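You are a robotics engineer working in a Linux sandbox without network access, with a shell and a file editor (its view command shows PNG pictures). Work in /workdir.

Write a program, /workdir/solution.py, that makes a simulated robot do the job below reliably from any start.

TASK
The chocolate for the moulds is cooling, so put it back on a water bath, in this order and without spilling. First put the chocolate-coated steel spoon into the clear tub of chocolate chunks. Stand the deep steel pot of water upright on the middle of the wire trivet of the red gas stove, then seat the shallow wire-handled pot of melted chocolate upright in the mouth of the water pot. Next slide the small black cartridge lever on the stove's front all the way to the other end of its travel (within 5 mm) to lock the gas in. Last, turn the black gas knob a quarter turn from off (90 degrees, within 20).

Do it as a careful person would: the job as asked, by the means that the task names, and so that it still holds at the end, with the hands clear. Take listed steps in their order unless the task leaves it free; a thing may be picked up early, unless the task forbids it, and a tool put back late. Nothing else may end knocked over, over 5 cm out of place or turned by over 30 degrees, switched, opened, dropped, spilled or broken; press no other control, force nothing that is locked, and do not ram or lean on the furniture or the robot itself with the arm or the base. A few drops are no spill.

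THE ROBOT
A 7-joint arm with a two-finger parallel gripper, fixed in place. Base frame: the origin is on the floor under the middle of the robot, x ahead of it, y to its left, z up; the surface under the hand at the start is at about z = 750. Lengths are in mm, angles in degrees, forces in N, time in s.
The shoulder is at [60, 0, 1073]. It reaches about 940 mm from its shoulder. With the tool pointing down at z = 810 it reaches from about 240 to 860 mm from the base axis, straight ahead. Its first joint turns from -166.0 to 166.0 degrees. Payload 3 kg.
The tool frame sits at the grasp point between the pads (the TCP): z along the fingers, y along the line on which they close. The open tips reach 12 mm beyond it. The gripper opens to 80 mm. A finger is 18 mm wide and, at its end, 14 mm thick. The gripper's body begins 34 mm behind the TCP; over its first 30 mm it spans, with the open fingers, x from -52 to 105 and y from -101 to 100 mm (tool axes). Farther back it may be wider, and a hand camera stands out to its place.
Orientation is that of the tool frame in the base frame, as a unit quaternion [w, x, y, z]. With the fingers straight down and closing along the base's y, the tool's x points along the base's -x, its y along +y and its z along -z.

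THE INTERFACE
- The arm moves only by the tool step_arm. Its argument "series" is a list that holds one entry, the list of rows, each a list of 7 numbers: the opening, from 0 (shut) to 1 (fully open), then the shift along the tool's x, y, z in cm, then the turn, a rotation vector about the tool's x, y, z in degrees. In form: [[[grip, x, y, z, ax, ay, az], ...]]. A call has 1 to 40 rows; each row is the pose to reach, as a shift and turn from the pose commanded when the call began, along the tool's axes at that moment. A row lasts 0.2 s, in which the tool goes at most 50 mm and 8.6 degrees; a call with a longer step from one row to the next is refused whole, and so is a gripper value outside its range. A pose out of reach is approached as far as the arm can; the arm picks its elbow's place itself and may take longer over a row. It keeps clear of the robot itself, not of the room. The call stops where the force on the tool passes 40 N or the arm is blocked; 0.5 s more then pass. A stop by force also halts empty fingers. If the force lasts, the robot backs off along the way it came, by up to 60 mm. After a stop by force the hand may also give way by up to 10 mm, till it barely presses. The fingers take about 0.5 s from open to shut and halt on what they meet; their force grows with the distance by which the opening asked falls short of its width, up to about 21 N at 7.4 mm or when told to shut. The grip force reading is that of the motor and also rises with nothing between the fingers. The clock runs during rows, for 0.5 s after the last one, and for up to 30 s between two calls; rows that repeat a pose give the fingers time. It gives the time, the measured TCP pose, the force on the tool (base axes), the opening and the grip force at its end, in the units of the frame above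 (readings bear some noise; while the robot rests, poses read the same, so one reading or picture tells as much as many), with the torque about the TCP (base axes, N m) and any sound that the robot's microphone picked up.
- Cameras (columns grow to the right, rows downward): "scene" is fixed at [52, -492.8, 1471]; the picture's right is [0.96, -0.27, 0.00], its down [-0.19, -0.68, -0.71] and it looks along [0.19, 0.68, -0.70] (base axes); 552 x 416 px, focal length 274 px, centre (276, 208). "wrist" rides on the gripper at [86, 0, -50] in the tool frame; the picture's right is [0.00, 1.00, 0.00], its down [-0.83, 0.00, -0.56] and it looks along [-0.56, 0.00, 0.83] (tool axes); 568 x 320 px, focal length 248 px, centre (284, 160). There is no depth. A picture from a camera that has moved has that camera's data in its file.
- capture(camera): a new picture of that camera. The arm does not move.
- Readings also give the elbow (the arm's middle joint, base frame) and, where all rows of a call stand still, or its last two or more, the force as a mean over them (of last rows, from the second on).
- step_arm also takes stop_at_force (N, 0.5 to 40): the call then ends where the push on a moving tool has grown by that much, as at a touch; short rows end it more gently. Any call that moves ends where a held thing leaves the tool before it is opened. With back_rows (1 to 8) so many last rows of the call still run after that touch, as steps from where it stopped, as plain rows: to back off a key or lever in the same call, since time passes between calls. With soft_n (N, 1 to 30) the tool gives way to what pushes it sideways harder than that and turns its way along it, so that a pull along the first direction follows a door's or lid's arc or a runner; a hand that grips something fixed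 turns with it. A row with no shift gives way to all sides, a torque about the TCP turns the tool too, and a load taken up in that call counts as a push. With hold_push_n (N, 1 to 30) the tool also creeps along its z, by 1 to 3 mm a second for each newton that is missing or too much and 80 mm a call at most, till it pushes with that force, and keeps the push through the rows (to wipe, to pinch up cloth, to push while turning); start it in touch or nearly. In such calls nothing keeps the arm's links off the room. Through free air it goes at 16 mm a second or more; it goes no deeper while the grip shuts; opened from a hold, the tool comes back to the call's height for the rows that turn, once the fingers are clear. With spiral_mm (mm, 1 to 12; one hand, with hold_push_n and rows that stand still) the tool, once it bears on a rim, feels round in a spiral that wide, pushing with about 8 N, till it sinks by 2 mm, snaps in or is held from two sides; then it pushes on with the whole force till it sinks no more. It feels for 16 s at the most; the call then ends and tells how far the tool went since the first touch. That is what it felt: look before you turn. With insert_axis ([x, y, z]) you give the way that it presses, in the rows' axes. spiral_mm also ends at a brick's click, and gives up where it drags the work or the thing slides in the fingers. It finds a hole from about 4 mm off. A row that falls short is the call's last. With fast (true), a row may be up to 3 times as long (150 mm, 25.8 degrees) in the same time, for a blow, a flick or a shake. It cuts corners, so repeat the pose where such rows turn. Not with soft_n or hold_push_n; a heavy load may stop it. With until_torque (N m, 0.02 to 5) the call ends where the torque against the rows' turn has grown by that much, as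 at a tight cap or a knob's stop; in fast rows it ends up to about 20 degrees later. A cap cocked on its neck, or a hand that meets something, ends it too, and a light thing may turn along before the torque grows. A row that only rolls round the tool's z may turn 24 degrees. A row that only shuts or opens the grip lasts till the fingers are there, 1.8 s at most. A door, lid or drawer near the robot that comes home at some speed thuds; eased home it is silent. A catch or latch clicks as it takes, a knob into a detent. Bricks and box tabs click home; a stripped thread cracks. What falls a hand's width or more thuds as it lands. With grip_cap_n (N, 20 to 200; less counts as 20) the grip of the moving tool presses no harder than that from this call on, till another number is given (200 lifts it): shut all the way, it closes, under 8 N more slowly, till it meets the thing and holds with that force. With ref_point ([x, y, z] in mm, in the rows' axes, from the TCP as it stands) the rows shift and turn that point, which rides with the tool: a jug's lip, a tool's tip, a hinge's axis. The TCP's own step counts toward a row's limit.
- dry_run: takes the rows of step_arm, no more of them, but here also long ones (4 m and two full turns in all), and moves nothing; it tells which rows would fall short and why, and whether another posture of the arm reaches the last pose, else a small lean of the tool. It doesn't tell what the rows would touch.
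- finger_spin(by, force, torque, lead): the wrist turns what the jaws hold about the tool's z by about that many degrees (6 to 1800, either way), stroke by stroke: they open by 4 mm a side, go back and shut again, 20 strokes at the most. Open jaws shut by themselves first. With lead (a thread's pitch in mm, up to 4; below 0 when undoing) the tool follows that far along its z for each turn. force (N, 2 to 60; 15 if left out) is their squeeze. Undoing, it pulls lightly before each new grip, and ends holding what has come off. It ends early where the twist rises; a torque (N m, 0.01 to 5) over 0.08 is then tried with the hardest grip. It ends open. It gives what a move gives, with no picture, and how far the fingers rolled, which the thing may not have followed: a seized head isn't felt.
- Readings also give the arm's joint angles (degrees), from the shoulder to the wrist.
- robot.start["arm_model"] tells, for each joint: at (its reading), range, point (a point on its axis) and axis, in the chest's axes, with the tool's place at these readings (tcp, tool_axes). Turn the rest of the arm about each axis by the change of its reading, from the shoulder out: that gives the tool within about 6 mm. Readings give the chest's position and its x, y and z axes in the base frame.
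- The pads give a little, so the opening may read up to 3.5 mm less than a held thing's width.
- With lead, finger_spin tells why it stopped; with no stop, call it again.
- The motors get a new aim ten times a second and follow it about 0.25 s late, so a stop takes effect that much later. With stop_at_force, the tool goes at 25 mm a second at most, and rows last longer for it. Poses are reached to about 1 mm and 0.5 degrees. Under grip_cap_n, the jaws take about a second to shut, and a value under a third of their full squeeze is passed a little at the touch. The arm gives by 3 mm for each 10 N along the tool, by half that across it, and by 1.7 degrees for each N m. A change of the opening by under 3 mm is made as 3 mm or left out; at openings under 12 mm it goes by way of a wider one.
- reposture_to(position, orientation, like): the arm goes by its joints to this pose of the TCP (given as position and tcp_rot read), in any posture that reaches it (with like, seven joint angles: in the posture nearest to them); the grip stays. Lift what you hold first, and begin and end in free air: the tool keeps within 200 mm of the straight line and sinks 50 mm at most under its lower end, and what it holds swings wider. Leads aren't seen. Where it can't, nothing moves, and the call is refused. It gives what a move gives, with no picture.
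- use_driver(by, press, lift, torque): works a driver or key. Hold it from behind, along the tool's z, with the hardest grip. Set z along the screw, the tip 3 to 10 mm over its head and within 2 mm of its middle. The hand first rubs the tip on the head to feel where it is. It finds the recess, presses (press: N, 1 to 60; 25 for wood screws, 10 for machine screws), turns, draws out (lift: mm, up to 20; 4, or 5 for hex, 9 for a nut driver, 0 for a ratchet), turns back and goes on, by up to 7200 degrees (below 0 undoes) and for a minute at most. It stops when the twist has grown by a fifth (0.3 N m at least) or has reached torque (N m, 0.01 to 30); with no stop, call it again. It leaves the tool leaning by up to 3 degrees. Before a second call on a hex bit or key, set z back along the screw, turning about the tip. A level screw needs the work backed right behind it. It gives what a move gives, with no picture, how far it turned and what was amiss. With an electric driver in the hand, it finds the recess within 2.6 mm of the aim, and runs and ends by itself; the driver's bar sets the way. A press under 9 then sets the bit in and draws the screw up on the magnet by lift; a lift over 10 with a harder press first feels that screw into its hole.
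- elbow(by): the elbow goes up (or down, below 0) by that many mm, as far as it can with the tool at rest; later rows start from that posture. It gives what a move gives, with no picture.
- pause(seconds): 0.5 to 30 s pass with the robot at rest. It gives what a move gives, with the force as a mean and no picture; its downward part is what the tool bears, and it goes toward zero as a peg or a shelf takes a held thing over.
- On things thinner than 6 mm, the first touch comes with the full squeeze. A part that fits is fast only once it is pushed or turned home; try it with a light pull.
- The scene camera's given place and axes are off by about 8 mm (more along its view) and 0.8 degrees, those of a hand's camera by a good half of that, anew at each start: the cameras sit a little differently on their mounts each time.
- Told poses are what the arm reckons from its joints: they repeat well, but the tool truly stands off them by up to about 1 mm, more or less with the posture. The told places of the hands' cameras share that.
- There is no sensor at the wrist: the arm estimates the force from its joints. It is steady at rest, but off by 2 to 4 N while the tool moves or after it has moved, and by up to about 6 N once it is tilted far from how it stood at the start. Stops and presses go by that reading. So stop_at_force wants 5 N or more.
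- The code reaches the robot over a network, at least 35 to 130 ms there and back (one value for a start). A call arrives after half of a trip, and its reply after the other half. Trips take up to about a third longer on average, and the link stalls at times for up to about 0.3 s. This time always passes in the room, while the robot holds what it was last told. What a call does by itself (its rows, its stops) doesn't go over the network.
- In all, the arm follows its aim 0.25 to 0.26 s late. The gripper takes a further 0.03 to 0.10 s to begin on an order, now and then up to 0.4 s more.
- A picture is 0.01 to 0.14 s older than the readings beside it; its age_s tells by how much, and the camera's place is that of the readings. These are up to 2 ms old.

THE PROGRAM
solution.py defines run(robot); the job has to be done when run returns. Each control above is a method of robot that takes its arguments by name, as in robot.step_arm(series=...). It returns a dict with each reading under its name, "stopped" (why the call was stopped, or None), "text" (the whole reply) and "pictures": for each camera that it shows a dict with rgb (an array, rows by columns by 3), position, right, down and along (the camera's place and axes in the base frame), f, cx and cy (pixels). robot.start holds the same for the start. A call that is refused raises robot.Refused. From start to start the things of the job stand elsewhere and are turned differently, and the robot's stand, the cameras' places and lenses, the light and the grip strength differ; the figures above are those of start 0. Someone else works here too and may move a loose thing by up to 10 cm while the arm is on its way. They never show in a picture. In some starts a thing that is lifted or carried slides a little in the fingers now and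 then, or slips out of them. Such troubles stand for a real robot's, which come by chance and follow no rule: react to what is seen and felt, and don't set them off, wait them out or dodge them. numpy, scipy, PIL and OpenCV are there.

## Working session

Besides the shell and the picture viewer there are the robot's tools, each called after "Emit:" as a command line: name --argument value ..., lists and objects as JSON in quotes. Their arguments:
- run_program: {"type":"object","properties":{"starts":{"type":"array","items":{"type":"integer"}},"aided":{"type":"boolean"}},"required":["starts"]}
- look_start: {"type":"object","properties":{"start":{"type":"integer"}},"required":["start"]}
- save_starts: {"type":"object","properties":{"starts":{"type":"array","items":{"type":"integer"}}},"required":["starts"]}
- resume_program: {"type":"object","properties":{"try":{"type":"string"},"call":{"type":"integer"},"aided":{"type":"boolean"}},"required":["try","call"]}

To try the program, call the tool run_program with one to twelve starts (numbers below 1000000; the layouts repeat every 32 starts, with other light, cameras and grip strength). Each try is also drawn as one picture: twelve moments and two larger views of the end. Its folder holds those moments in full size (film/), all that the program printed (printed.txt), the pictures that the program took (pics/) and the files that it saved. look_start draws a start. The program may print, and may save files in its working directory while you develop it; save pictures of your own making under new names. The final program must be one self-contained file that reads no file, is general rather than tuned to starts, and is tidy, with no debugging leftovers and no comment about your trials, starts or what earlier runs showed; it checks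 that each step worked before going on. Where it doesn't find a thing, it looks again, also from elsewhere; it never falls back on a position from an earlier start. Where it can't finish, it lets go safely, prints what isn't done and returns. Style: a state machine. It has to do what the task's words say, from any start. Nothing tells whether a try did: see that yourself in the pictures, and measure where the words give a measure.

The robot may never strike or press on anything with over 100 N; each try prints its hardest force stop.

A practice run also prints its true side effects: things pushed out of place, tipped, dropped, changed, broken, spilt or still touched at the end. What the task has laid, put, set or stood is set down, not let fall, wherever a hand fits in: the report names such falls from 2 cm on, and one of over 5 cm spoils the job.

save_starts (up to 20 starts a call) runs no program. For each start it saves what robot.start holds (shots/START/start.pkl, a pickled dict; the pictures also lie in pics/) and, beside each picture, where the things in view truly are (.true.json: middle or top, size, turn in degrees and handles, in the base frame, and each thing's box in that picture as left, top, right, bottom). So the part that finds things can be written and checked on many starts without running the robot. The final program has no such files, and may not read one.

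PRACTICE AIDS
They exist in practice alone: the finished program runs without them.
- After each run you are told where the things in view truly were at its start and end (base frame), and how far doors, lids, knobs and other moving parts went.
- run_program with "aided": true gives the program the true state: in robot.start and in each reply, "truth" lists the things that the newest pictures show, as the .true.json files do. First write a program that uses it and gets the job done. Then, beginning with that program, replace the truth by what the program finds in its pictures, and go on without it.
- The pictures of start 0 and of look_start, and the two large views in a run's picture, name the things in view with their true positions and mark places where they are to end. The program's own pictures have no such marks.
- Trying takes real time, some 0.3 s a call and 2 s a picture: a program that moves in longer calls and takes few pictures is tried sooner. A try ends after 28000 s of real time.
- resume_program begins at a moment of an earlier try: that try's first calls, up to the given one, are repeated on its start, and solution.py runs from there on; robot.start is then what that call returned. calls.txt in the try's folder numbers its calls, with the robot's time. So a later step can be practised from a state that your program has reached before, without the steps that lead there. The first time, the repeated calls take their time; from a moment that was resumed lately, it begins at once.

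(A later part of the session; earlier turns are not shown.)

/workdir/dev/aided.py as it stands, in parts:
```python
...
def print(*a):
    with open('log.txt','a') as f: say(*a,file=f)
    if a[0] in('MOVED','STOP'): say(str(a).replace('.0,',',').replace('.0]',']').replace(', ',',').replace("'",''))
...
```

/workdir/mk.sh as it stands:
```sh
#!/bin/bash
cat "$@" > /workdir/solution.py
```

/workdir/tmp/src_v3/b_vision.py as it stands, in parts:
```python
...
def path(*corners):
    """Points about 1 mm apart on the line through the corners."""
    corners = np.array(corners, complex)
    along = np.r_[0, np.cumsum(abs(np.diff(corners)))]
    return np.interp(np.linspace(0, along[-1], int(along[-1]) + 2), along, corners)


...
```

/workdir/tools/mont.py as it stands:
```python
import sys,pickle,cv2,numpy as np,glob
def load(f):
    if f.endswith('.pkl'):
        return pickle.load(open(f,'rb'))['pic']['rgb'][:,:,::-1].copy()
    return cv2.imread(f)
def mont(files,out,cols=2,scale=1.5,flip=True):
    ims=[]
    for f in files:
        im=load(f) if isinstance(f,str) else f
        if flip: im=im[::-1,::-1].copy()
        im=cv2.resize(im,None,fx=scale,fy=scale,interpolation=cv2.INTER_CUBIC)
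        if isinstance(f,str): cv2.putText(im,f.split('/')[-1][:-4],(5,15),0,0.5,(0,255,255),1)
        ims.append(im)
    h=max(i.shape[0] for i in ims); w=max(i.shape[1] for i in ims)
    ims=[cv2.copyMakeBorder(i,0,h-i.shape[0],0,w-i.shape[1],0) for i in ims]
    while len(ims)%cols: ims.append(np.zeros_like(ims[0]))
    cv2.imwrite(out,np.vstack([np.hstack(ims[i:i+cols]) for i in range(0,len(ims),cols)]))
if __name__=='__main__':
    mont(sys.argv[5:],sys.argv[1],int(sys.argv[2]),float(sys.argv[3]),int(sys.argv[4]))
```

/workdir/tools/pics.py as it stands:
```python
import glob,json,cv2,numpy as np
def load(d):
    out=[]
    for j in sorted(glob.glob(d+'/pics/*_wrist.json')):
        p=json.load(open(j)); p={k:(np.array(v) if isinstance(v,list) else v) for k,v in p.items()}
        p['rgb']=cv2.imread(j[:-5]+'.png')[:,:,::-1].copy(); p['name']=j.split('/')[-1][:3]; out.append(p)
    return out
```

View /workdir/tmp/m.png

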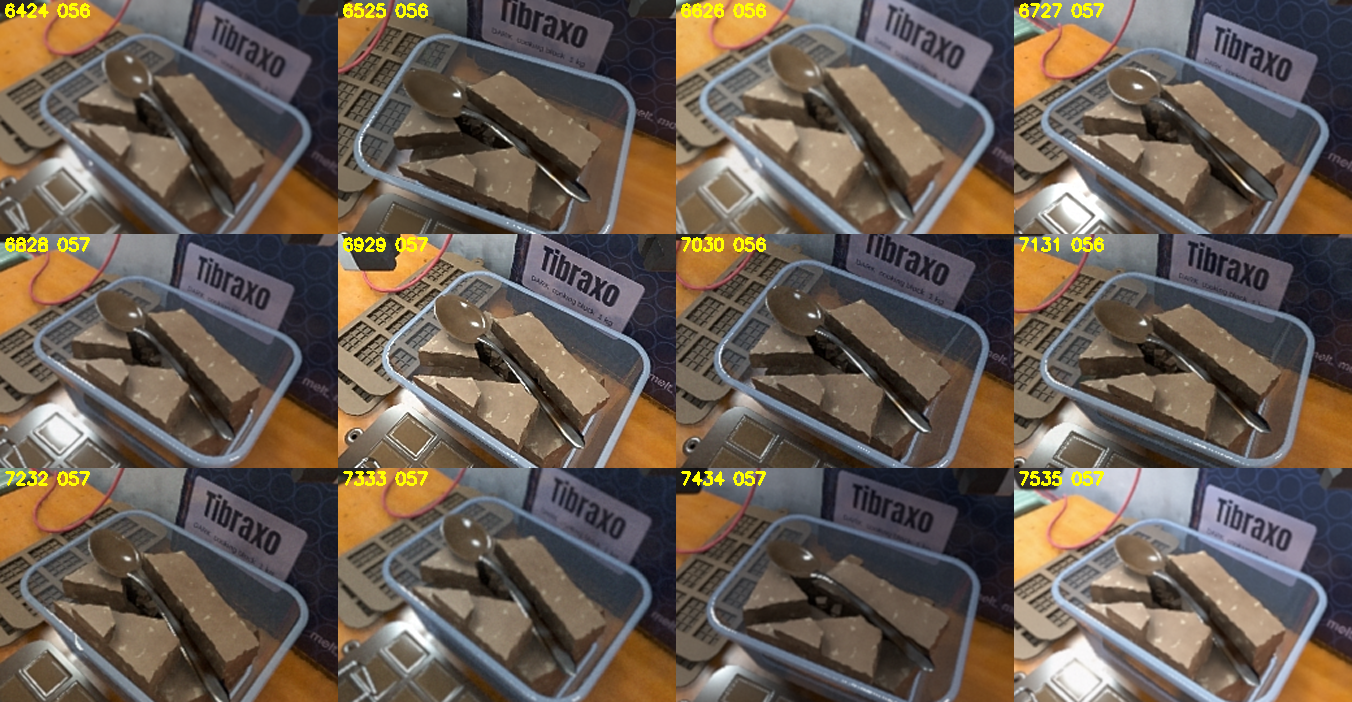

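View /workdir/tmp/m046.png

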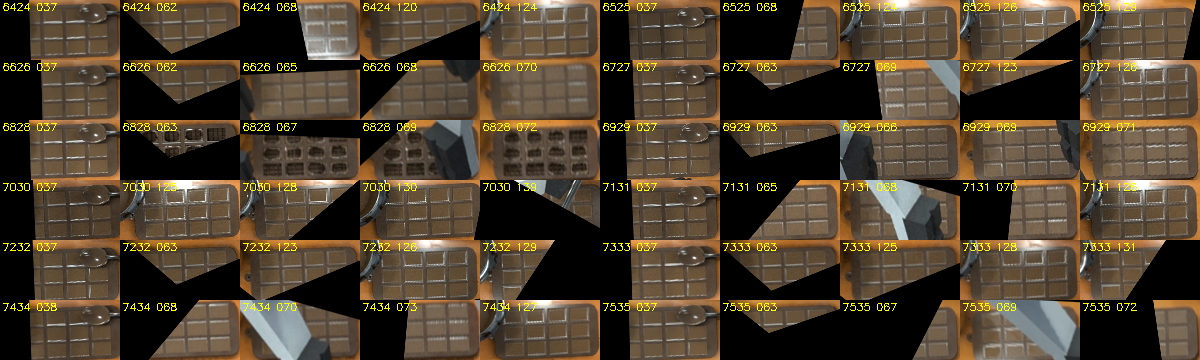

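Emit:
run_program --starts '[7636,7737,7838,7939,8040,8141,8242,8343,8444,8545]'

```text
start 7636: the program ran to its end; ended at 276 s after 145 calls; force stops 0; side effects: none; picture: runs/047_start7636/film.png
truly, at the start (base frame, mm): dessert spoon middle [628.0, 99.0, 764.0], turned -89.0 degrees; chocolate chunk tub middle [844.0, 346.0, 794.0], turned -84.0 degrees; steel water pot middle [295.0, -179.0, 797.0], turned 163.0 degrees; stove trivet top [806.0, 1.0, 865.0], turned -90.0 degrees; melting pot middle [588.0, 393.0, 784.0], turned -100.0 degrees; water bath top [300.0, -161.0, 790.0], turned -175.0 degrees; cartridge lever middle [669.0, -163.0, 818.0], slid to 0.0 (shut 0.0, open 34.0); gas knob middle [669.0, -107.0, 798.0], turned to 0.0 degrees (shut 0.0, open 170.0)
truly, at the end (base frame, mm): dessert spoon middle [840.0, 348.0, 825.0], turned -97.0 degrees; chocolate chunk tub middle [844.0, 346.0, 794.0], turned -85.0 degrees; steel water pot middle [807.0, 21.0, 912.0], turned 2.0 degrees; melting pot middle [773.0, 21.0, 947.0], turned -120.0 degrees; cartridge lever middle [669.0, -163.0, 784.0], slid to 34.0 (shut 0.0, open 34.0); gas knob middle [669.0, -107.0, 798.0], turned to 89.7 degrees (shut 0.0, open 170.0); chopping board middle [608.0, -75.0, 754.0], turned -93.0 degrees; cartridge cover middle [817.0, -160.0, 832.0], turned to -0.0 degrees (shut 0.0, open 100.0); foil wrapper middle [668.0, -327.0, 751.0], its own corners [[619.0, -319.0, 751.0], [647.0, -372.0, 751.0], [717.0, -335.0, 750.0], [689.0, -282.0, 751.0]], 100% lying open; wire trivet middle [812.0, 9.0, 853.0], turned -90.0 degrees; foil wrapper middle [671.0, -333.0, 751.0], its own corners [[621.0, -337.0, 751.0], [661.0, -382.0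, 751.0], [721.0, -329.0, 751.0], [681.0, -284.0, 751.0]], 100% lying open; foil wrapper middle [674.0, -335.0, 751.0], its own corners [[624.0, -333.0, 751.0], [658.0, -382.0, 751.0], [724.0, -337.0, 751.0], [690.0, -288.0, 751.0]], 100% lying open; portable gas stove middle [810.0, -27.0, 806.0], turned -91.0 degrees; label sheet middle [703.0, -366.0, 750.0], its own corners [[501.0, -222.0, 750.0], [507.0, -519.0, 751.0], [905.0, -510.0, 750.0], [899.0, -213.0, 750.0]], 100% lying open; filled mould middle [589.0, 225.0, 753.0], turned 2.0 degrees
truly, parts that move: cartridge lever slides from 0 (shut) to 34 (open) mm: 0 at the start, 0 to 34 on the way, 34 at the end; gas knob turns from 0 (shut) to 170 (open) degrees: 0 at the start, 0 to 89.7 on the way, 89.7 at the end; cartridge cover turns from 0 (shut) to 100 (open) degrees: -0 at the start, -0 to -0 on the way, -0 at the end
Done.

start 7737: the program ran to its end; ended at 255 s after 144 calls; force stops 0; side effects: none; picture: runs/047_start7737/film.png
truly, at the start (base frame, mm): dessert spoon middle [628.0, -1.0, 764.0], turned -89.0 degrees; chocolate chunk tub middle [844.0, 245.0, 794.0], turned -85.0 degrees; steel water pot middle [385.0, -316.0, 797.0], turned 64.0 degrees; stove trivet top [806.0, -99.0, 865.0], turned -90.0 degrees; melting pot middle [589.0, 292.0, 784.0], turned -100.0 degrees; water bath top [402.0, -324.0, 790.0], turned 86.0 degrees; cartridge lever middle [669.0, -263.0, 818.0], slid to 0.0 (shut 0.0, open 34.0); gas knob middle [669.0, -207.0, 798.0], turned to 0.0 degrees (shut 0.0, open 170.0); filled mould middle [589.0, 125.0, 753.0], turned 2.0 degrees; chopping board middle [608.0, -175.0, 754.0], turned -93.0 degrees; wire trivet middle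 [812.0, -91.0, 853.0], turned -90.0 degrees
truly, at the end (base frame, mm): dessert spoon middle [840.0, 245.0, 825.0], turned -97.0 degrees; chocolate chunk tub middle [844.0, 245.0, 794.0], turned -85.0 degrees; steel water pot middle [813.0, -79.0, 912.0], turned -9.0 degrees; stove trivet top [806.0, -99.0, 865.0], turned -90.0 degrees; melting pot middle [778.0, -77.0, 946.0], turned -121.0 degrees; cartridge lever middle [669.0, -263.0, 784.0], slid to 34.0 (shut 0.0, open 34.0); gas knob middle [669.0, -207.0, 798.0], turned to 90.0 degrees (shut 0.0, open 170.0); chopping board middle [608.0, -175.0, 754.0], turned -93.0 degrees; cartridge cover middle [816.0, -260.0, 832.0], turned to -0.0 degrees (shut 0.0, open 100.0); foil wrapper middle [668.0, -427.0, 751.0], its own corners [[619.0, -419.0, 751.0], [647.0, -472.0, 751.0], [717.0, -435.0, 750.0], [689.0, -382.0, 751.0]], 100% lying open; wire trivet middle [812.0, -91.0, 853.0], turned -90.0 degrees; foil wrapper middle [671.0, -433.0, 751.0], its own corners [[621.0, -437.0, 751.0], [660.0, -482.0, 751.0], [721.0, -430.0, 751.0], [681.0, -384.0, 751.0]], 100% lying open; foil wrapper middle [674.0, -435.0, 751.0], its own corners [[624.0, -433.0, 751.0], [658.0, -482.0, 751.0], [724.0, -438.0, 751.0], [690.0, -388.0, 751.0]], 100% lying open; portable gas stove middle [810.0, -128.0, 806.0], turned -91.0 degrees; gas cartridge middle [824.0, -250.0, 803.0], turned 89.0 degrees; label sheet middle [703.0, -466.0, 750.0], its own corners [[501.0, -322.0, 750.0], [507.0, -619.0, 751.0], [905.0, -610.0, 750.0], [899.0, -314.0, 750.0]], 100% lying open
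truly, parts that move: cartridge lever slides from 0 (shut) to 34 (open) mm: 0 at the start, 0 to 34 on the way, 34 at the end; gas knob turns from 0 (shut) to 170 (open) degrees: 0 at the start, 0 to 90 on the way, 90 at the end; cartridge cover turns from 0 (shut) to 100 (open) degrees: -0 at the start, -0 to -0 on the way, -0 at the end
Done.

start 7838: the program ran to its end; ended at 433 s after 247 calls; force stops 0; side effects: water mug tipped; spilled 307 ml or g; something was spilt; picture: runs/047_start7838/film.png
truly, at the start (base frame, mm): dessert spoon middle [628.0, 99.0, 764.0], turned -89.0 degrees; chocolate chunk tub middle [844.0, 345.0, 794.0], turned -85.0 degrees; steel water pot middle [429.0, 77.0, 797.0], turned -157.0 degrees; stove trivet top [806.0, 1.0, 865.0], turned -90.0 degrees; melting pot middle [589.0, 392.0, 784.0], turned -100.0 degrees; water bath top [422.0, 94.0, 790.0], turned -135.0 degrees; cartridge lever middle [669.0, -163.0, 818.0], slid to 0.0 (shut 0.0, open 34.0); gas knob middle [669.0, -107.0, 798.0], turned to 0.0 degrees (shut 0.0, open 170.0); filled mould middle [589.0, 225.0, 753.0], turned 2.0 degrees
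truly, at the end (base frame, mm): dessert spoon middle [841.0, 345.0, 824.0], turned -97.0 degrees; chocolate chunk tub middle [845.0, 347.0, 794.0], turned -85.0 degrees; steel water pot middle [817.0, 210.0, 814.0], turned 172.0 degrees; stove trivet top [806.0, 0.0, 865.0], turned -90.0 degrees; melting pot middle [615.0, 377.0, 784.0], turned -115.0 degrees; cartridge lever middle [669.0, -163.0, 818.0], slid to 0.0 (shut 0.0, open 34.0); gas knob middle [669.0, -107.0, 798.0], turned to 0.0 degrees (shut 0.0, open 170.0)
truly, parts that move: cartridge lever slides from 0 (shut) to 34 (open) mm: 0 at the start, 0 to 0 on the way, 0 at the end; gas knob turns from 0 (shut) to 170 (open) degrees: 0 at the start, 0 to 0 on the way, 0 at the end; cartridge cover turns from 0 (shut) to 100 (open) degrees: -0 at the start, -0 to -0 on the way, -0 at the end
seat_melting_pot: something is in the way of the melting pot
spot_melting_pot: the melting pot is not on the water pot
check_water_pot: the water pot is not on the middle of the trivet
take_water_pot: the water pot is not to be seen
take_water_pot: the water pot is not to be seen
take_water_pot: a move was refused: the controller broke the call off; the robot may have moved
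take_water_pot: the water pot is not to be seen
Not done: the water pot on the trivet, the melting pot in the water pot, the cartridge locked, the gas knob turned, the hand drawn back.

start 7939: the program ran to its end; ended at 266 s after 146 calls; force stops 0; side effects: none; picture: runs/047_start7939/film.png
truly, at the start (base frame, mm): dessert spoon middle [628.0, 149.0, 764.0], turned -89.0 degrees; chocolate chunk tub middle [844.0, 396.0, 794.0], turned -84.0 degrees; steel water pot middle [406.0, -97.0, 797.0], turned -115.0 degrees; stove trivet top [806.0, 51.0, 865.0], turned -90.0 degrees; melting pot middle [588.0, 443.0, 784.0], turned -100.0 degrees; water bath top [389.0, -89.0, 790.0], turned -93.0 degrees; cartridge lever middle [669.0, -113.0, 818.0], slid to 0.0 (shut 0.0, open 34.0); gas knob middle [669.0, -57.0, 798.0], turned to 0.0 degrees (shut 0.0, open 170.0); chopping board middle [608.0, -25.0, 754.0], turned -93.0 degrees
truly, at the end (base frame, mm): dessert spoon middle [841.0, 397.0, 825.0], turned -97.0 degrees; chocolate chunk tub middle [844.0, 396.0, 794.0], turned -85.0 degrees; steel water pot middle [806.0, 71.0, 912.0], turned 7.0 degrees; melting pot middle [776.0, 72.0, 946.0], turned -120.0 degrees; cartridge lever middle [669.0, -113.0, 784.0], slid to 34.0 (shut 0.0, open 34.0); gas knob middle [669.0, -57.0, 798.0], turned to 89.8 degrees (shut 0.0, open 170.0); chopping board middle [608.0, -25.0, 754.0], turned -93.0 degrees; cartridge cover middle [817.0, -110.0, 832.0], turned to -0.0 degrees (shut 0.0, open 100.0); foil wrapper middle [668.0, -277.0, 751.0], its own corners [[619.0, -269.0, 751.0], [647.0, -322.0, 751.0], [717.0, -285.0, 750.0], [689.0, -232.0, 751.0]], 100% lying open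; wire trivet middle [812.0, 60.0, 853.0], turned -90.0 degrees; foil wrapper middle [671.0, -283.0, 751.0], its own corners [[621.0, -287.0, 751.0], [661.0, -332.0, 751.0], [721.0, -279.0, 751.0], [681.0, -234.0, 751.0]], 100% lying open; foil wrapper middle [674.0, -285.0, 751.0], its own corners [[624.0, -283.0, 751.0], [658.0, -332.0, 751.0], [724.0, -287.0, 751.0], [690.0, -238.0, 751.0]], 100% lying open; portable gas stove middle [810.0, 23.0, 806.0], turned -91.0 degrees; label sheet middle [703.0, -316.0, 750.0], its own corners [[501.0, -172.0, 750.0], [507.0, -469.0, 751.0], [905.0, -460.0, 750.0], [899.0, -163.0, 750.0]], 100% lying open; filled mould middle [589.0, 275.0, 753.0], turned 2.0 degrees
truly, parts that move: cartridge lever slides from 0 (shut) to 34 (open) mm: 0 at the start, 0 to 34 on the way, 34 at the end; gas knob turns from 0 (shut) to 170 (open) degrees: 0 at the start, 0 to 89.8 on the way, 89.8 at the end; cartridge cover turns from 0 (shut) to 100 (open) degrees: -0 at the start, -0 to -0 on the way, -0 at the end
Done.

start 8040: the program ran to its end; ended at 348 s after 183 calls; force stops 0; side effects: none; picture: runs/047_start8040/film.png
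truly, at the start (base frame, mm): dessert spoon middle [628.0, 49.0, 764.0], turned -89.0 degrees; chocolate chunk tub middle [844.0, 295.0, 794.0], turned -85.0 degrees; steel water pot middle [344.0, -257.0, 797.0], turned -57.0 degrees; stove trivet top [806.0, -49.0, 865.0], turned -90.0 degrees; melting pot middle [589.0, 342.0, 784.0], turned -100.0 degrees; water bath top [328.0, -267.0, 790.0], turned -35.0 degrees; cartridge lever middle [669.0, -213.0, 818.0], slid to 0.0 (shut 0.0, open 34.0); gas knob middle [669.0, -157.0, 798.0], turned to 0.0 degrees (shut 0.0, open 170.0); chopping board middle [608.0, -125.0, 754.0], turned -93.0 degrees
truly, at the end (base frame, mm): dessert spoon middle [840.0, 296.0, 825.0], turned -96.0 degrees; chocolate chunk tub middle [844.0, 295.0, 794.0], turned -85.0 degrees; steel water pot middle [810.0, -70.0, 912.0], turned -179.0 degrees; melting pot middle [777.0, -32.0, 946.0], turned -121.0 degrees; cartridge lever middle [669.0, -213.0, 784.0], slid to 34.0 (shut 0.0, open 34.0); gas knob middle [669.0, -157.0, 798.0], turned to 90.1 degrees (shut 0.0, open 170.0); chopping board middle [608.0, -125.0, 754.0], turned -93.0 degrees; cartridge cover middle [816.0, -210.0, 832.0], turned to -0.0 degrees (shut 0.0, open 100.0); wire trivet middle [812.0, -41.0, 853.0], turned -90.0 degrees; foil wrapper middle [668.0, -377.0, 751.0], its own corners [[619.0, -369.0, 751.0], [647.0, -422.0, 751.0], [717.0, -385.0, 750.0], [689.0, -332.0, 751.0]], 100% lying open; foil wrapper middle [671.0, -383.0, 751.0], its own corners [[621.0, -387.0, 751.0], [660.0, -432.0, 751.0], [721.0, -380.0, 751.0], [681.0, -334.0, 751.0]], 100% lying open; foil wrapper middle [674.0, -385.0, 751.0], its own corners [[624.0, -383.0, 751.0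], [658.0, -432.0, 751.0], [724.0, -388.0, 751.0], [690.0, -338.0, 751.0]], 100% lying open; portable gas stove middle [810.0, -78.0, 806.0], turned -91.0 degrees; gas cartridge middle [824.0, -200.0, 803.0], turned 89.0 degrees; label sheet middle [703.0, -416.0, 750.0], its own corners [[501.0, -272.0, 750.0], [507.0, -569.0, 751.0], [905.0, -560.0, 750.0], [899.0, -264.0, 750.0]], 100% lying open; filled mould middle [589.0, 175.0, 753.0], turned 2.0 degrees
truly, parts that move: cartridge lever slides from 0 (shut) to 34 (open) mm: 0 at the start, 0 to 34 on the way, 34 at the end; gas knob turns from 0 (shut) to 170 (open) degrees: 0 at the start, 0 to 90.1 on the way, 90.1 at the end; cartridge cover turns from 0 (shut) to 100 (open) degrees: -0 at the start, -0 to -0 on the way, -0 at the end
lay_spoon: something is in the way of the spoon
check_spoon: the spoon is not in the tub
Done.

start 8141: the program ran to its end; ended at 256 s after 143 calls; force stops 0; side effects: none; picture: runs/047_start8141/film.png
truly, at the start (base frame, mm): dessert spoon middle [628.0, -101.0, 764.0], turned -89.0 degrees; chocolate chunk tub middle [844.0, 145.0, 794.0], turned -85.0 degrees; steel water pot middle [389.0, -403.0, 797.0], turned -124.0 degrees; stove trivet top [806.0, -199.0, 865.0], turned -90.0 degrees; melting pot middle [589.0, 192.0, 784.0], turned -100.0 degrees; water bath top [374.0, -393.0, 790.0], turned -102.0 degrees; cartridge lever middle [669.0, -363.0, 818.0], slid to 0.0 (shut 0.0, open 34.0); gas knob middle [669.0, -307.0, 798.0], turned to 0.0 degrees (shut 0.0, open 170.0); filled mould middle [589.0, 25.0, 753.0], turned 2.0 degrees
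truly, at the end (base frame, mm): dessert spoon middle [842.0, 148.0, 825.0], turned -98.0 degrees; chocolate chunk tub middle [844.0, 145.0, 794.0], turned -85.0 degrees; steel water pot middle [802.0, -212.0, 912.0], turned 164.0 degrees; melting pot middle [772.0, -174.0, 947.0], turned -120.0 degrees; cartridge lever middle [669.0, -363.0, 784.0], slid to 34.0 (shut 0.0, open 34.0); gas knob middle [669.0, -307.0, 798.0], turned to 90.2 degrees (shut 0.0, open 170.0); chopping board middle [608.0, -275.0, 754.0], turned -93.0 degrees; cartridge cover middle [816.0, -360.0, 832.0], turned to -0.0 degrees (shut 0.0, open 100.0); wire trivet middle [812.0, -191.0, 853.0], turned -90.0 degrees; foil wrapper middle [668.0, -527.0, 751.0], its own corners [[618.0, -519.0, 751.0], [647.0, -572.0, 751.0], [717.0, -535.0, 750.0], [689.0, -482.0, 751.0]], 100% lying open; foil wrapper middle [671.0, -533.0, 751.0], its own corners [[621.0, -537.0, 751.0], [660.0, -582.0, 751.0], [721.0, -530.0, 751.0], [681.0, -484.0, 751.0]], 100% lying open; foil wrapper middle [674.0, -535.0, 751.0], its own corners [[624.0, -533.0, 751.0], [658.0, -582.0, 751.0], [724.0, -538.0, 751.0], [690.0, -488.0, 751.0]], 100% lying open; portable gas stove middle [810.0, -228.0, 806.0], turned -91.0 degrees; gas cartridge middle [824.0, -350.0, 803.0], turned -91.0 degrees; label sheet middle [703.0, -566.0, 750.0], its own corners [[501.0, -422.0, 750.0], [507.0, -719.0, 751.0], [905.0, -710.0, 750.0], [899.0, -414.0, 750.0]], 100% lying open; filled mould middle [588.0, 25.0, 753.0], turned 2.0 degrees
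truly, parts that move: cartridge lever slides from 0 (shut) to 34 (open) mm: 0 at the start, 0 to 34 on the way, 34 at the end; gas knob turns from 0 (shut) to 170 (open) degrees: 0 at the start, 0 to 90.3 on the way, 90.2 at the end; cartridge cover turns from 0 (shut) to 100 (open) degrees: -0 at the start, -0 to -0 on the way, -0 at the end
Done.

start 8242: the program ran to its end; ended at 258 s after 145 calls; force stops 0; side effects: none; picture: runs/047_start8242/film.png
truly, at the start (base frame, mm): dessert spoon middle [628.0, 99.0, 764.0], turned -89.0 degrees; chocolate chunk tub middle [844.0, 346.0, 794.0], turned -84.0 degrees; steel water pot middle [352.0, -77.0, 797.0], turned -75.0 degrees; stove trivet top [806.0, 1.0, 865.0], turned -90.0 degrees; melting pot middle [588.0, 393.0, 784.0], turned -100.0 degrees; water bath top [334.0, -82.0, 790.0], turned -53.0 degrees; cartridge lever middle [669.0, -163.0, 818.0], slid to 0.0 (shut 0.0, open 34.0); gas knob middle [669.0, -107.0, 798.0], turned to 0.0 degrees (shut 0.0, open 170.0)
truly, at the end (base frame, mm): dessert spoon middle [840.0, 347.0, 825.0], turned -97.0 degrees; chocolate chunk tub middle [844.0, 346.0, 794.0], turned -85.0 degrees; steel water pot middle [809.0, -16.0, 912.0], turned 176.0 degrees; stove trivet top [806.0, 1.0, 865.0], turned -90.0 degrees; melting pot middle [777.0, 22.0, 946.0], turned -121.0 degrees; cartridge lever middle [669.0, -163.0, 784.0], slid to 34.0 (shut 0.0, open 34.0); gas knob middle [669.0, -107.0, 798.0], turned to 90.4 degrees (shut 0.0, open 170.0); chopping board middle [608.0, -75.0, 754.0], turned -93.0 degrees; cartridge cover middle [817.0, -160.0, 832.0], turned to -0.0 degrees (shut 0.0, open 100.0); foil wrapper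 middle [668.0, -327.0, 751.0], its own corners [[619.0, -319.0, 751.0], [647.0, -372.0, 751.0], [717.0, -335.0, 750.0], [689.0, -282.0, 751.0]], 100% lying open; wire trivet middle [812.0, 9.0, 853.0], turned -90.0 degrees; foil wrapper middle [671.0, -333.0, 751.0], its own corners [[621.0, -337.0, 751.0], [661.0, -382.0, 751.0], [721.0, -329.0, 751.0], [681.0, -284.0, 751.0]], 100% lying open; foil wrapper middle [674.0, -335.0, 751.0], its own corners [[624.0, -333.0, 751.0], [658.0, -382.0, 751.0], [724.0, -337.0, 751.0], [690.0, -288.0, 751.0]], 100% lying open; portable gas stove middle [811.0, -27.0, 806.0], turned -91.0 degrees; gas cartridge middle [824.0, -150.0, 803.0], turned -91.0 degrees; label sheet middle [703.0, -366.0, 750.0], its own corners [[501.0, -222.0, 750.0], [507.0, -519.0, 751.0], [905.0, -510.0, 750.0], [899.0, -213.0, 750.0]], 100% lying open
truly, parts that move: cartridge lever slides from 0 (shut) to 34 (open) mm: 0 at the start, 0 to 34 on the way, 34 at the end; gas knob turns from 0 (shut) to 170 (open) degrees: 0 at the start, 0 to 90.4 on the way, 90.4 at the end; cartridge cover turns from 0 (shut) to 100 (open) degrees: -0 at the start, -0 to -0 on the way, -0 at the end
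Done.

start 8343: the program ran to its end; ended at 266 s after 144 calls; force stops 0; side effects: none; picture: runs/047_start8343/film.png
truly, at the start (base frame, mm): dessert spoon middle [628.0, 99.0, 764.0], turned -89.0 degrees; chocolate chunk tub middle [844.0, 346.0, 794.0], turned -84.0 degrees; steel water pot middle [417.0, 183.0, 797.0], turned 136.0 degrees; stove trivet top [806.0, 1.0, 865.0], turned -90.0 degrees; melting pot middle [588.0, 393.0, 784.0], turned -100.0 degrees; water bath top [430.0, 196.0, 790.0], turned 158.0 degrees; cartridge lever middle [669.0, -163.0, 818.0], slid to 0.0 (shut 0.0, open 34.0); gas knob middle [669.0, -107.0, 798.0], turned to 0.0 degrees (shut 0.0, open 170.0)
truly, at the end (base frame, mm): dessert spoon middle [840.0, 348.0, 825.0], turned -97.0 degrees; chocolate chunk tub middle [844.0, 346.0, 794.0], turned -85.0 degrees; steel water pot middle [807.0, 20.0, 912.0], turned 1.0 degrees; melting pot middle [772.0, 21.0, 947.0], turned -119.0 degrees; cartridge lever middle [669.0, -163.0, 784.0], slid to 34.0 (shut 0.0, open 34.0); gas knob middle [669.0, -107.0, 798.0], turned to 90.2 degrees (shut 0.0, open 170.0); chopping board middle [608.0, -75.0, 754.0], turned -93.0 degrees; cartridge cover middle [817.0, -160.0, 832.0], turned to -0.0 degrees (shut 0.0, open 100.0); foil wrapper middle [668.0, -327.0, 751.0], its own corners [[619.0, -319.0, 751.0], [647.0, -372.0, 751.0], [717.0, -335.0, 750.0], [689.0, -282.0, 751.0]], 100% lying open; wire trivet middle [812.0, 10.0, 853.0], turned -90.0 degrees; foil wrapper middle [671.0, -333.0, 751.0], its own corners [[621.0, -337.0, 751.0], [661.0, -382.0, 751.0], [721.0, -329.0, 751.0], [681.0, -284.0, 751.0]], 100% lying open; foil wrapper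 middle [674.0, -335.0, 751.0], its own corners [[624.0, -333.0, 751.0], [658.0, -382.0, 751.0], [724.0, -337.0, 751.0], [690.0, -288.0, 751.0]], 100% lying open; portable gas stove middle [810.0, -27.0, 806.0], turned -91.0 degrees; gas cartridge middle [824.0, -150.0, 803.0], turned 89.0 degrees; label sheet middle [703.0, -366.0, 750.0], its own corners [[501.0, -222.0, 750.0], [507.0, -519.0, 751.0], [905.0, -510.0, 750.0], [899.0, -213.0, 750.0]], 100% lying open; filled mould middle [589.0, 225.0, 753.0], turned 2.0 degrees
truly, parts that move: cartridge lever slides from 0 (shut) to 34 (open) mm: 0 at the start, 0 to 34 on the way, 34 at the end; gas knob turns from 0 (shut) to 170 (open) degrees: 0 at the start, 0 to 90.2 on the way, 90.2 at the end; cartridge cover turns from 0 (shut) to 100 (open) degrees: -0 at the start, -0 to -0 on the way, -0 at the end
Done.

start 8444: the program ran to its end; ended at 274 s after 147 calls; force stops 0; side effects: none; picture: runs/047_start8444/film.png
truly, at the start (base frame, mm): dessert spoon middle [628.0, 49.0, 764.0], turned -89.0 degrees; chocolate chunk tub middle [844.0, 296.0, 794.0], turned -84.0 degrees; steel water pot middle [330.0, -138.0, 797.0], turned -31.0 degrees; stove trivet top [806.0, -49.0, 865.0], turned -90.0 degrees; melting pot middle [588.0, 343.0, 784.0], turned -100.0 degrees; cartridge lever middle [669.0, -213.0, 818.0], slid to 0.0 (shut 0.0, open 34.0); gas knob middle [669.0, -157.0, 798.0], turned to 0.0 degrees (shut 0.0, open 170.0); filled mould middle [589.0, 175.0, 753.0], turned 2.0 degrees; pointed chocolate chunk middle [801.0, 307.0, 834.0], turned -85.0 degrees; filled mould middle [727.0, 284.0, 753.0], turned 4.0 degrees; chocolate slab middle [814.0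, 302.0, 816.0], turned -85.0 degrees
truly, at the end (base frame, mm): dessert spoon middle [841.0, 296.0, 825.0], turned -97.0 degrees; chocolate chunk tub middle [844.0, 296.0, 794.0], turned -85.0 degrees; steel water pot middle [808.0, -66.0, 912.0], turned 174.0 degrees; stove trivet top [806.0, -49.0, 865.0], turned -90.0 degrees; melting pot middle [777.0, -28.0, 946.0], turned -120.0 degrees; cartridge lever middle [669.0, -213.0, 784.0], slid to 34.0 (shut 0.0, open 34.0); gas knob middle [669.0, -157.0, 798.0], turned to 90.2 degrees (shut 0.0, open 170.0); chopping board middle [608.0, -125.0, 754.0], turned -93.0 degrees; cartridge cover middle [816.0, -210.0, 832.0], turned to -0.0 degrees (shut 0.0, open 100.0); foil wrapper middle [668.0, -377.0, 751.0], its own corners [[619.0, -369.0, 751.0], [647.0, -422.0, 751.0], [717.0, -385.0, 750.0], [689.0, -332.0, 751.0]], 100% lying open; wire trivet middle [812.0, -40.0, 853.0], turned -90.0 degrees; foil wrapper middle [671.0, -383.0, 751.0], its own corners [[621.0, -387.0, 751.0], [661.0, -432.0, 751.0], [721.0, -379.0, 751.0], [681.0, -334.0, 751.0]], 100% lying open; foil wrapper middle [674.0, -385.0, 751.0], its own corners [[624.0, -383.0, 751.0], [658.0, -432.0, 751.0], [724.0, -387.0, 751.0], [690.0, -338.0, 751.0]], 100% lying open; portable gas stove middle [810.0, -77.0, 806.0], turned -91.0 degrees; gas cartridge middle [824.0, -200.0, 803.0], turned -91.0 degrees; label sheet middle [703.0, -416.0, 750.0], its own corners [[501.0, -272.0, 750.0], [507.0, -569.0, 751.0], [905.0, -560.0, 750.0], [899.0, -263.0, 750.0]], 100% lying open
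truly, parts that move: cartridge lever slides from 0 (shut) to 34 (open) mm: 0 at the start, 0 to 34 on the way, 34 at the end; gas knob turns from 0 (shut) to 170 (open) degrees: 0 at the start, 0 to 90.2 on the way, 90.2 at the end; cartridge cover turns from 0 (shut) to 100 (open) degrees: -0 at the start, -0 to -0 on the way, -0 at the end
Done.

start 8545: the program ran to its end; ended at 265 s after 147 calls; force stops 0; side effects: none; picture: runs/047_start8545/film.png
truly, at the start (base frame, mm): dessert spoon middle [628.0, -1.0, 764.0], turned -89.0 degrees; chocolate chunk tub middle [844.0, 246.0, 794.0], turned -84.0 degrees; steel water pot middle [345.0, -133.0, 797.0], turned -52.0 degrees; stove trivet top [806.0, -99.0, 865.0], turned -90.0 degrees; melting pot middle [588.0, 293.0, 784.0], turned -100.0 degrees; water bath top [330.0, -145.0, 790.0], turned -30.0 degrees; cartridge lever middle [669.0, -263.0, 818.0], slid to 0.0 (shut 0.0, open 34.0); gas knob middle [669.0, -207.0, 798.0], turned to 0.0 degrees (shut 0.0, open 170.0)
truly, at the end (base frame, mm): dessert spoon middle [841.0, 247.0, 825.0], turned -97.0 degrees; chocolate chunk tub middle [844.0, 246.0, 794.0], turned -85.0 degrees; steel water pot middle [804.0, -114.0, 912.0], turned 171.0 degrees; melting pot middle [772.0, -77.0, 947.0], turned -120.0 degrees; cartridge lever middle [669.0, -263.0, 784.0], slid to 34.0 (shut 0.0, open 34.0); gas knob middle [669.0, -207.0, 798.0], turned to 90.4 degrees (shut 0.0, open 170.0); chopping board middle [608.0, -175.0, 754.0], turned -93.0 degrees; cartridge cover middle [817.0, -260.0, 832.0], turned to -0.0 degrees (shut 0.0, open 100.0); foil wrapper middle [668.0, -427.0, 751.0], its own corners [[619.0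, -419.0, 751.0], [647.0, -472.0, 751.0], [717.0, -435.0, 750.0], [689.0, -382.0, 751.0]], 100% lying open; foil wrapper middle [671.0, -433.0, 751.0], its own corners [[621.0, -437.0, 751.0], [661.0, -482.0, 751.0], [721.0, -429.0, 751.0], [681.0, -384.0, 751.0]], 100% lying open; wire trivet middle [812.0, -91.0, 853.0], turned -90.0 degrees; foil wrapper middle [674.0, -435.0, 751.0], its own corners [[624.0, -433.0, 751.0], [658.0, -482.0, 751.0], [724.0, -437.0, 751.0], [690.0, -388.0, 751.0]], 100% lying open; portable gas stove middle [811.0, -127.0, 806.0], turned -91.0 degrees; gas cartridge middle [824.0, -250.0, 803.0], turned -91.0 degrees; label sheet middle [703.0, -466.0, 750.0], its own corners [[501.0, -322.0, 750.0], [507.0, -619.0, 751.0], [905.0, -610.0, 750.0], [899.0, -313.0, 750.0]], 100% lying open; filled mould middle [589.0, 125.0, 753.0], turned 2.0 degrees
truly, parts that move: cartridge lever slides from 0 (shut) to 34 (open) mm: 0 at the start, 0 to 34 on the way, 34 at the end; gas knob turns from 0 (shut) to 170 (open) degrees: 0 at the start, 0 to 90.4 on the way, 90.4 at the end; cartridge cover turns from 0 (shut) to 100 (open) degrees: -0 at the start, -0 to -0 on the way, -0 at the end
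Done.
```

View /workdir/runs/047_start7838/film.png

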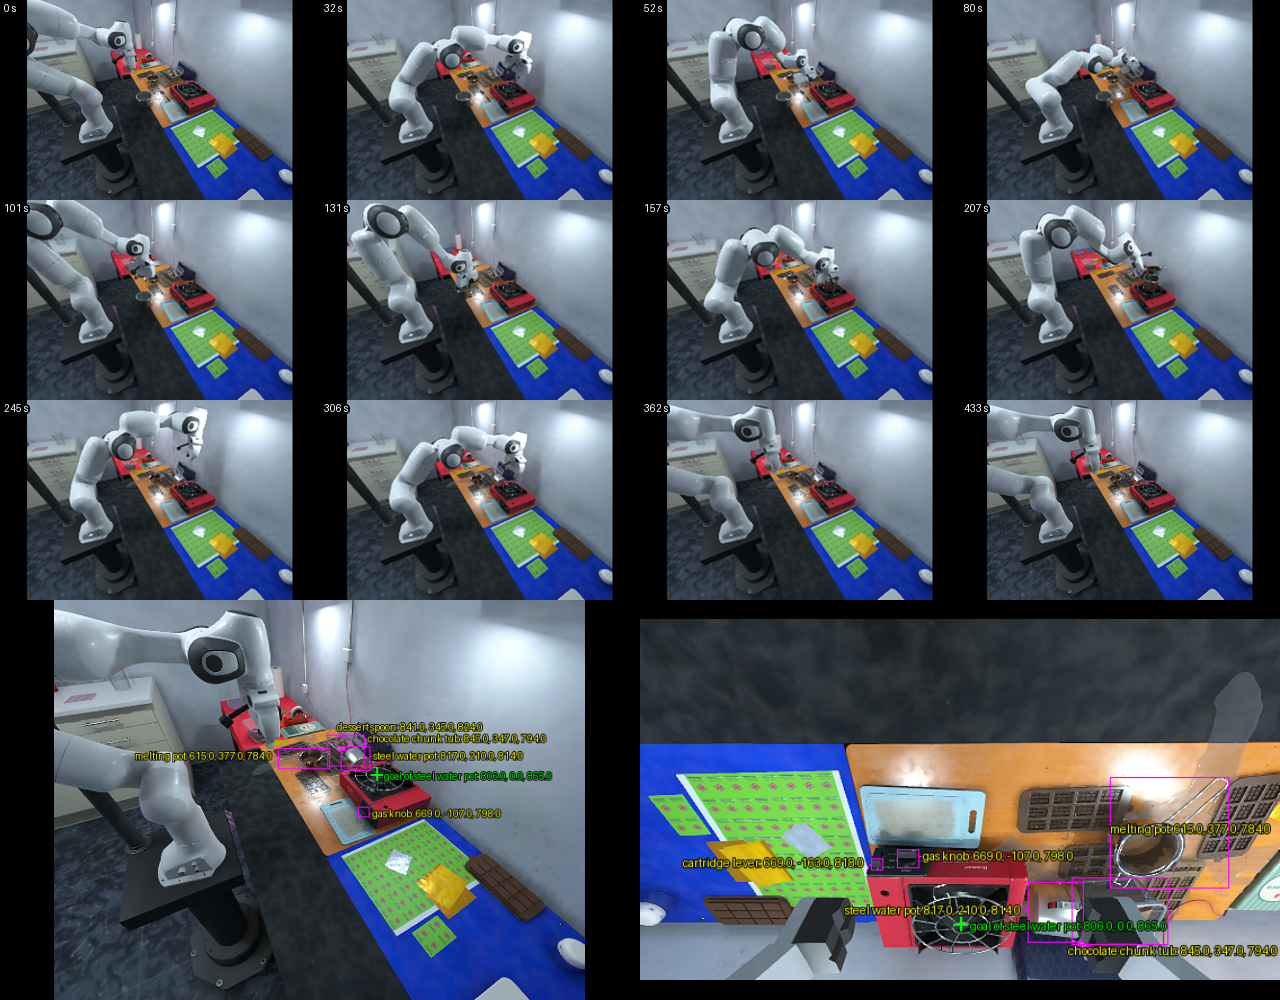

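```bash
cd /workdir && sed -n 95,150p runs/047_start7838/calls.txt | tr '\n' ';'; echo; python3 - <<'EOF'
import sys; sys.path[:0]=['.','tools']
import pics
P=pics.load('runs/047_start7838')
for p in P[22:50]: print(p['name'],p['position'].round(0),p['along'].round(2))
EOF
```

```text
95 159.2 s step_arm;96 161.6 s step_arm;97 167.4 s step_arm;98 167.5 s capture;99 170.2 s step_arm;100 170.3 s capture;101 174.9 s step_arm;102 175.9 s step_arm;103 175.9 s capture;104 178.7 s step_arm;105 178.8 s capture;106 185.9 s step_arm;107 186.0 s capture;108 187.4 s step_arm;109 192.4 s step_arm;110 194.3 s step_arm;111 196.5 s step_arm;112 200.9 s step_arm;113 207.4 s step_arm;114 207.5 s capture;115 208.6 s step_arm;116 212.5 s step_arm;117 213.5 s step_arm;118 214.8 s step_arm;119 215.8 s step_arm;120 217.4 s step_arm;121 218.5 s step_arm;122 224.9 s step_arm;123 228.5 s step_arm;124 232.3 s step_arm;125 234.3 s step_arm;126 236.6 s step_arm;127 238.8 s step_arm;128 241.8 s reposture_to;129 245.3 s step_arm;130 245.4 s capture;131 248.2 s step_arm;132 248.3 s capture;133 251.1 s step_arm;134 251.2 s capture;135 253.9 s step_arm;136 255.7 s step_arm;137 259.1 s reposture_to;138 262.6 s step_arm;139 262.7 s capture;140 265.5 s step_arm;141 265.6 s capture;142 267.4 s step_arm;143 267.4 s capture;144 269.1 s step_arm;145 270.8 s step_arm;146 274.2 s reposture_to;147 277.8 s step_arm;148 277.9 s capture;149 280.6 s step_arm;150 280.7 s capture;
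081 [444. 195. 894.] [ 0.21 -0.52 -0.83]
083 [444. 195. 904.] [ 0.21 -0.52 -0.83]
086 [443. 196. 915.] [ 0.21 -0.52 -0.83]
088 [444. 196. 924.] [ 0.21 -0.52 -0.83]
090 [444. 196. 934.] [ 0.21 -0.52 -0.83]
092 [444. 196. 944.] [ 0.21 -0.52 -0.83]
094 [444. 196. 954.] [ 0.21 -0.52 -0.83]
097 [444. 195. 964.] [ 0.21 -0.52 -0.83]
099 [444. 196. 974.] [ 0.21 -0.52 -0.83]
101 [444. 196. 985.] [ 0.21 -0.52 -0.83]
103 [444. 195. 993.] [ 0.21 -0.52 -0.83]
105 [ 444.  196. 1004.] [ 0.21 -0.52 -0.83]
108 [ 444.  196. 1014.] [ 0.21 -0.52 -0.83]
110 [ 444.  195. 1024.] [ 0.21 -0.52 -0.83]
120 [ 696.   48. 1175.] [ 0.47 -0.18 -0.86]
122 [ 696.  -46. 1175.] [ 0.47  0.19 -0.86]
125 [ 551.  370. 1044.] [ 0.3   0.07 -0.95]
128 [ 585.  322. 1044.] [ 0.17  0.26 -0.95]
130 [589. 393. 996.] [ 0.03 -0.   -1.  ]
139 [ 778.   21. 1136.] [ 0.03 -0.01 -1.  ]
158 [ 695.   49. 1184.] [ 0.47 -0.19 -0.86]
160 [ 695.  -46. 1186.] [ 0.46  0.19 -0.87]
162 [6.860e+02 1.000e+00 1.184e+03] [ 0.51  0.   -0.86]
168 [ 696.   48. 1175.] [ 0.46 -0.19 -0.87]
170 [ 697.  -45. 1175.] [ 0.46  0.2  -0.86]
172 [ 687.    2. 1175.] [ 0.51  0.   -0.86]
178 [ 695.   47. 1174.] [ 0.46 -0.19 -0.86]
180 [ 695.  -47. 1175.] [ 0.47  0.19 -0.86]
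```

```bash
cd /workdir && D=runs/047_start7838/pics; python3 tools/mont.py tmp/m.png 2 1.15 1 $D/120_wrist.png $D/130_wrist.png $D/139_wrist.png runs/045_start4606/pics/$(ls runs/045_start4606/pics | grep -E '^13[5-9]_wrist.png' | tail -1); ./mk.sh src/*.py dev/wrap.py
```

```text
Traceback (most recent call last):
  File "/workdir/tools/mont.py", line 19, in <module>
    mont(sys.argv[5:],sys.argv[1],int(sys.argv[2]),float(sys.argv[3]),int(sys.argv[4]))
    ~~~~^^^^^^^^^^^^^^^^^^^^^^^^^^^^^^^^^^^^^^^^^^^^^^^^^^^^^^^^^^^^^^^^^^^^^^^^^^^^^^^
  File "/workdir/tools/mont.py", line 10, in mont
    if flip: im=im[::-1,::-1].copy()
                ~~^^^^^^^^^^^
TypeError: 'NoneType' object is not subscriptable
```

View /workdir/tmp/m.png

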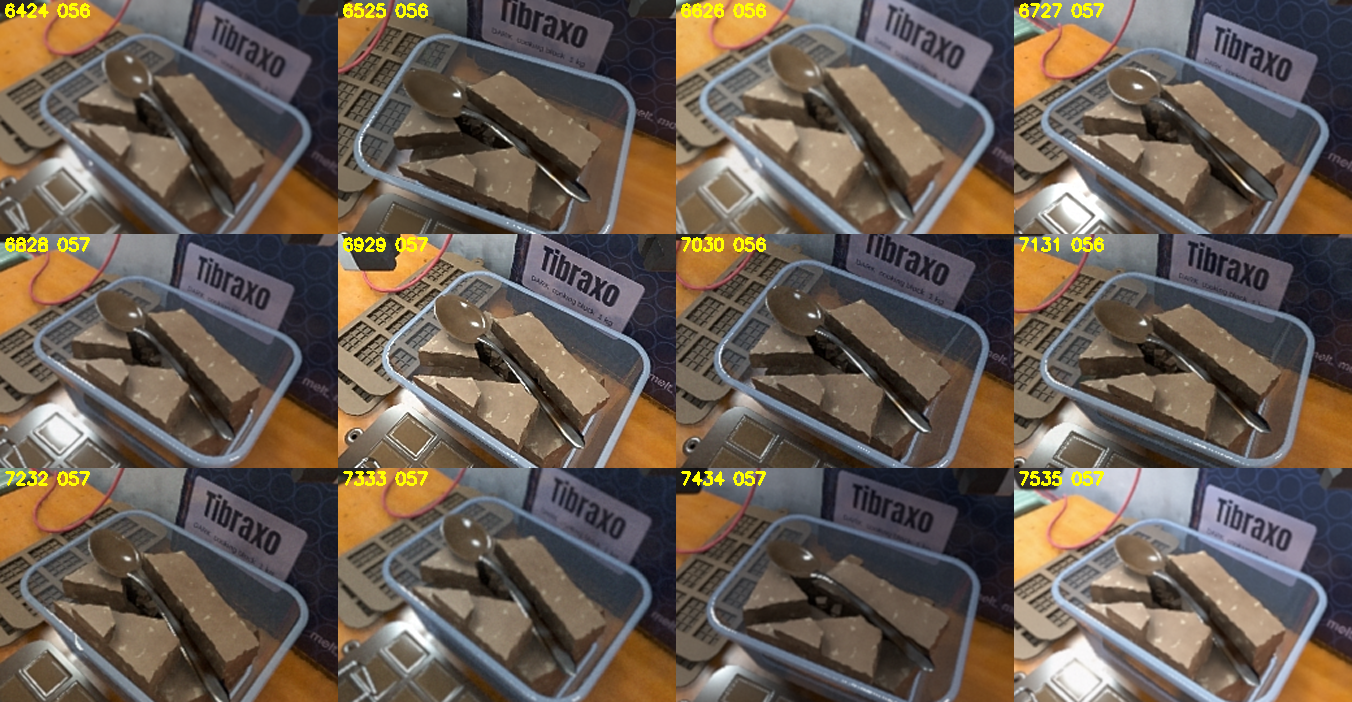

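Emit:
run_program --starts '[7838,8040]' --aided true

```text
start 7838: the program ran to its end; ended at 265 s after 145 calls; force stops 0; side effects: none; picture: runs/048_start7838/film.png
truly, at the start (base frame, mm): dessert spoon middle [628.0, 99.0, 764.0], turned -89.0 degrees; chocolate chunk tub middle [844.0, 345.0, 794.0], turned -85.0 degrees; steel water pot middle [429.0, 77.0, 797.0], turned -157.0 degrees; stove trivet top [806.0, 1.0, 865.0], turned -90.0 degrees; melting pot middle [589.0, 392.0, 784.0], turned -100.0 degrees; water bath top [422.0, 94.0, 790.0], turned -135.0 degrees; cartridge lever middle [669.0, -163.0, 818.0], slid to 0.0 (shut 0.0, open 34.0); gas knob middle [669.0, -107.0, 798.0], turned to 0.0 degrees (shut 0.0, open 170.0); filled mould middle [589.0, 225.0, 753.0], turned 2.0 degrees
truly, at the end (base frame, mm): dessert spoon middle [841.0, 346.0, 825.0], turned -97.0 degrees; chocolate chunk tub middle [844.0, 345.0, 794.0], turned -85.0 degrees; steel water pot middle [809.0, 23.0, 912.0], turned 2.0 degrees; stove trivet top [806.0, 1.0, 865.0], turned -90.0 degrees; melting pot middle [777.0, 23.0, 946.0], turned -121.0 degrees; cartridge lever middle [669.0, -163.0, 784.0], slid to 34.0 (shut 0.0, open 34.0); gas knob middle [669.0, -107.0, 798.0], turned to 90.2 degrees (shut 0.0, open 170.0); chopping board middle [608.0, -75.0, 754.0], turned -93.0 degrees; cartridge cover middle [816.0, -160.0, 832.0], turned to -0.0 degrees (shut 0.0, open 100.0); foil wrapper middle [668.0, -327.0, 751.0], its own corners [[619.0, -319.0, 751.0], [647.0, -372.0, 751.0], [717.0, -335.0, 750.0], [689.0, -282.0, 751.0]], 100% lying open; wire trivet middle [812.0, 9.0, 853.0], turned -90.0 degrees; foil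 wrapper middle [671.0, -333.0, 751.0], its own corners [[621.0, -337.0, 751.0], [660.0, -382.0, 751.0], [721.0, -330.0, 751.0], [681.0, -284.0, 751.0]], 100% lying open; foil wrapper middle [674.0, -335.0, 751.0], its own corners [[624.0, -333.0, 751.0], [658.0, -382.0, 751.0], [724.0, -338.0, 751.0], [690.0, -288.0, 751.0]], 100% lying open; portable gas stove middle [810.0, -28.0, 806.0], turned -91.0 degrees; gas cartridge middle [824.0, -150.0, 803.0], turned 89.0 degrees; label sheet middle [703.0, -366.0, 750.0], its own corners [[501.0, -222.0, 750.0], [507.0, -519.0, 751.0], [905.0, -510.0, 750.0], [899.0, -214.0, 750.0]], 100% lying open
truly, parts that move: cartridge lever slides from 0 (shut) to 34 (open) mm: 0 at the start, 0 to 34 on the way, 34 at the end; gas knob turns from 0 (shut) to 170 (open) degrees: 0 at the start, 0 to 90.3 on the way, 90.2 at the end; cartridge cover turns from 0 (shut) to 100 (open) degrees: -0 at the start, -0 to -0 on the way, -0 at the end
Done.

start 8040: the program ran to its end; ended at 265 s after 146 calls; force stops 0; side effects: none; picture: runs/048_start8040/film.png
truly, at the start (base frame, mm): dessert spoon middle [628.0, 49.0, 764.0], turned -89.0 degrees; chocolate chunk tub middle [844.0, 295.0, 794.0], turned -85.0 degrees; steel water pot middle [344.0, -257.0, 797.0], turned -57.0 degrees; stove trivet top [806.0, -49.0, 865.0], turned -90.0 degrees; melting pot middle [589.0, 342.0, 784.0], turned -100.0 degrees; water bath top [328.0, -267.0, 790.0], turned -35.0 degrees; cartridge lever middle [669.0, -213.0, 818.0], slid to 0.0 (shut 0.0, open 34.0); gas knob middle [669.0, -157.0, 798.0], turned to 0.0 degrees (shut 0.0, open 170.0); chopping board middle [608.0, -125.0, 754.0], turned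 -93.0 degrees
truly, at the end (base frame, mm): dessert spoon middle [842.0, 300.0, 825.0], turned -99.0 degrees; chocolate chunk tub middle [844.0, 296.0, 794.0], turned -84.0 degrees; steel water pot middle [810.0, -69.0, 912.0], turned 179.0 degrees; stove trivet top [806.0, -49.0, 865.0], turned -90.0 degrees; melting pot middle [778.0, -30.0, 946.0], turned -122.0 degrees; cartridge lever middle [669.0, -213.0, 784.0], slid to 34.0 (shut 0.0, open 34.0); gas knob middle [669.0, -157.0, 798.0], turned to 89.8 degrees (shut 0.0, open 170.0); chopping board middle [608.0, -125.0, 754.0], turned -93.0 degrees; cartridge cover middle [816.0, -210.0, 832.0], turned to -0.0 degrees (shut 0.0, open 100.0); wire trivet middle [812.0, -41.0, 853.0], turned -90.0 degrees; foil wrapper middle [668.0, -377.0, 751.0], its own corners [[619.0, -369.0, 751.0], [647.0, -422.0, 751.0], [717.0, -385.0, 750.0], [689.0, -332.0, 751.0]], 100% lying open; foil wrapper middle [671.0, -383.0, 751.0], its own corners [[621.0, -387.0, 751.0], [660.0, -432.0, 751.0], [721.0, -380.0, 751.0], [681.0, -334.0, 751.0]], 100% lying open; foil wrapper middle [674.0, -385.0, 751.0], its own corners [[624.0, -383.0, 751.0], [658.0, -432.0, 751.0], [724.0, -388.0, 751.0], [690.0, -338.0, 751.0]], 100% lying open; portable gas stove middle [810.0, -78.0, 806.0], turned -91.0 degrees; label sheet middle [703.0, -416.0, 750.0], its own corners [[501.0, -272.0, 750.0], [507.0, -569.0, 751.0], [905.0, -560.0, 750.0], [899.0, -264.0, 750.0]], 100% lying open; filled mould middle [589.0, 175.0, 753.0], turned 2.0 degrees
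truly, parts that move: cartridge lever slides from 0 (shut) to 34 (open) mm: 0 at the start, 0 to 34 on the way, 34 at the end; gas knob turns from 0 (shut) to 170 (open) degrees: 0 at the start, 0 to 89.8 on the way, 89.8 at the end; cartridge cover turns from 0 (shut) to 100 (open) degrees: -0 at the start, -0 to -0 on the way, -0 at the end
Done.
```

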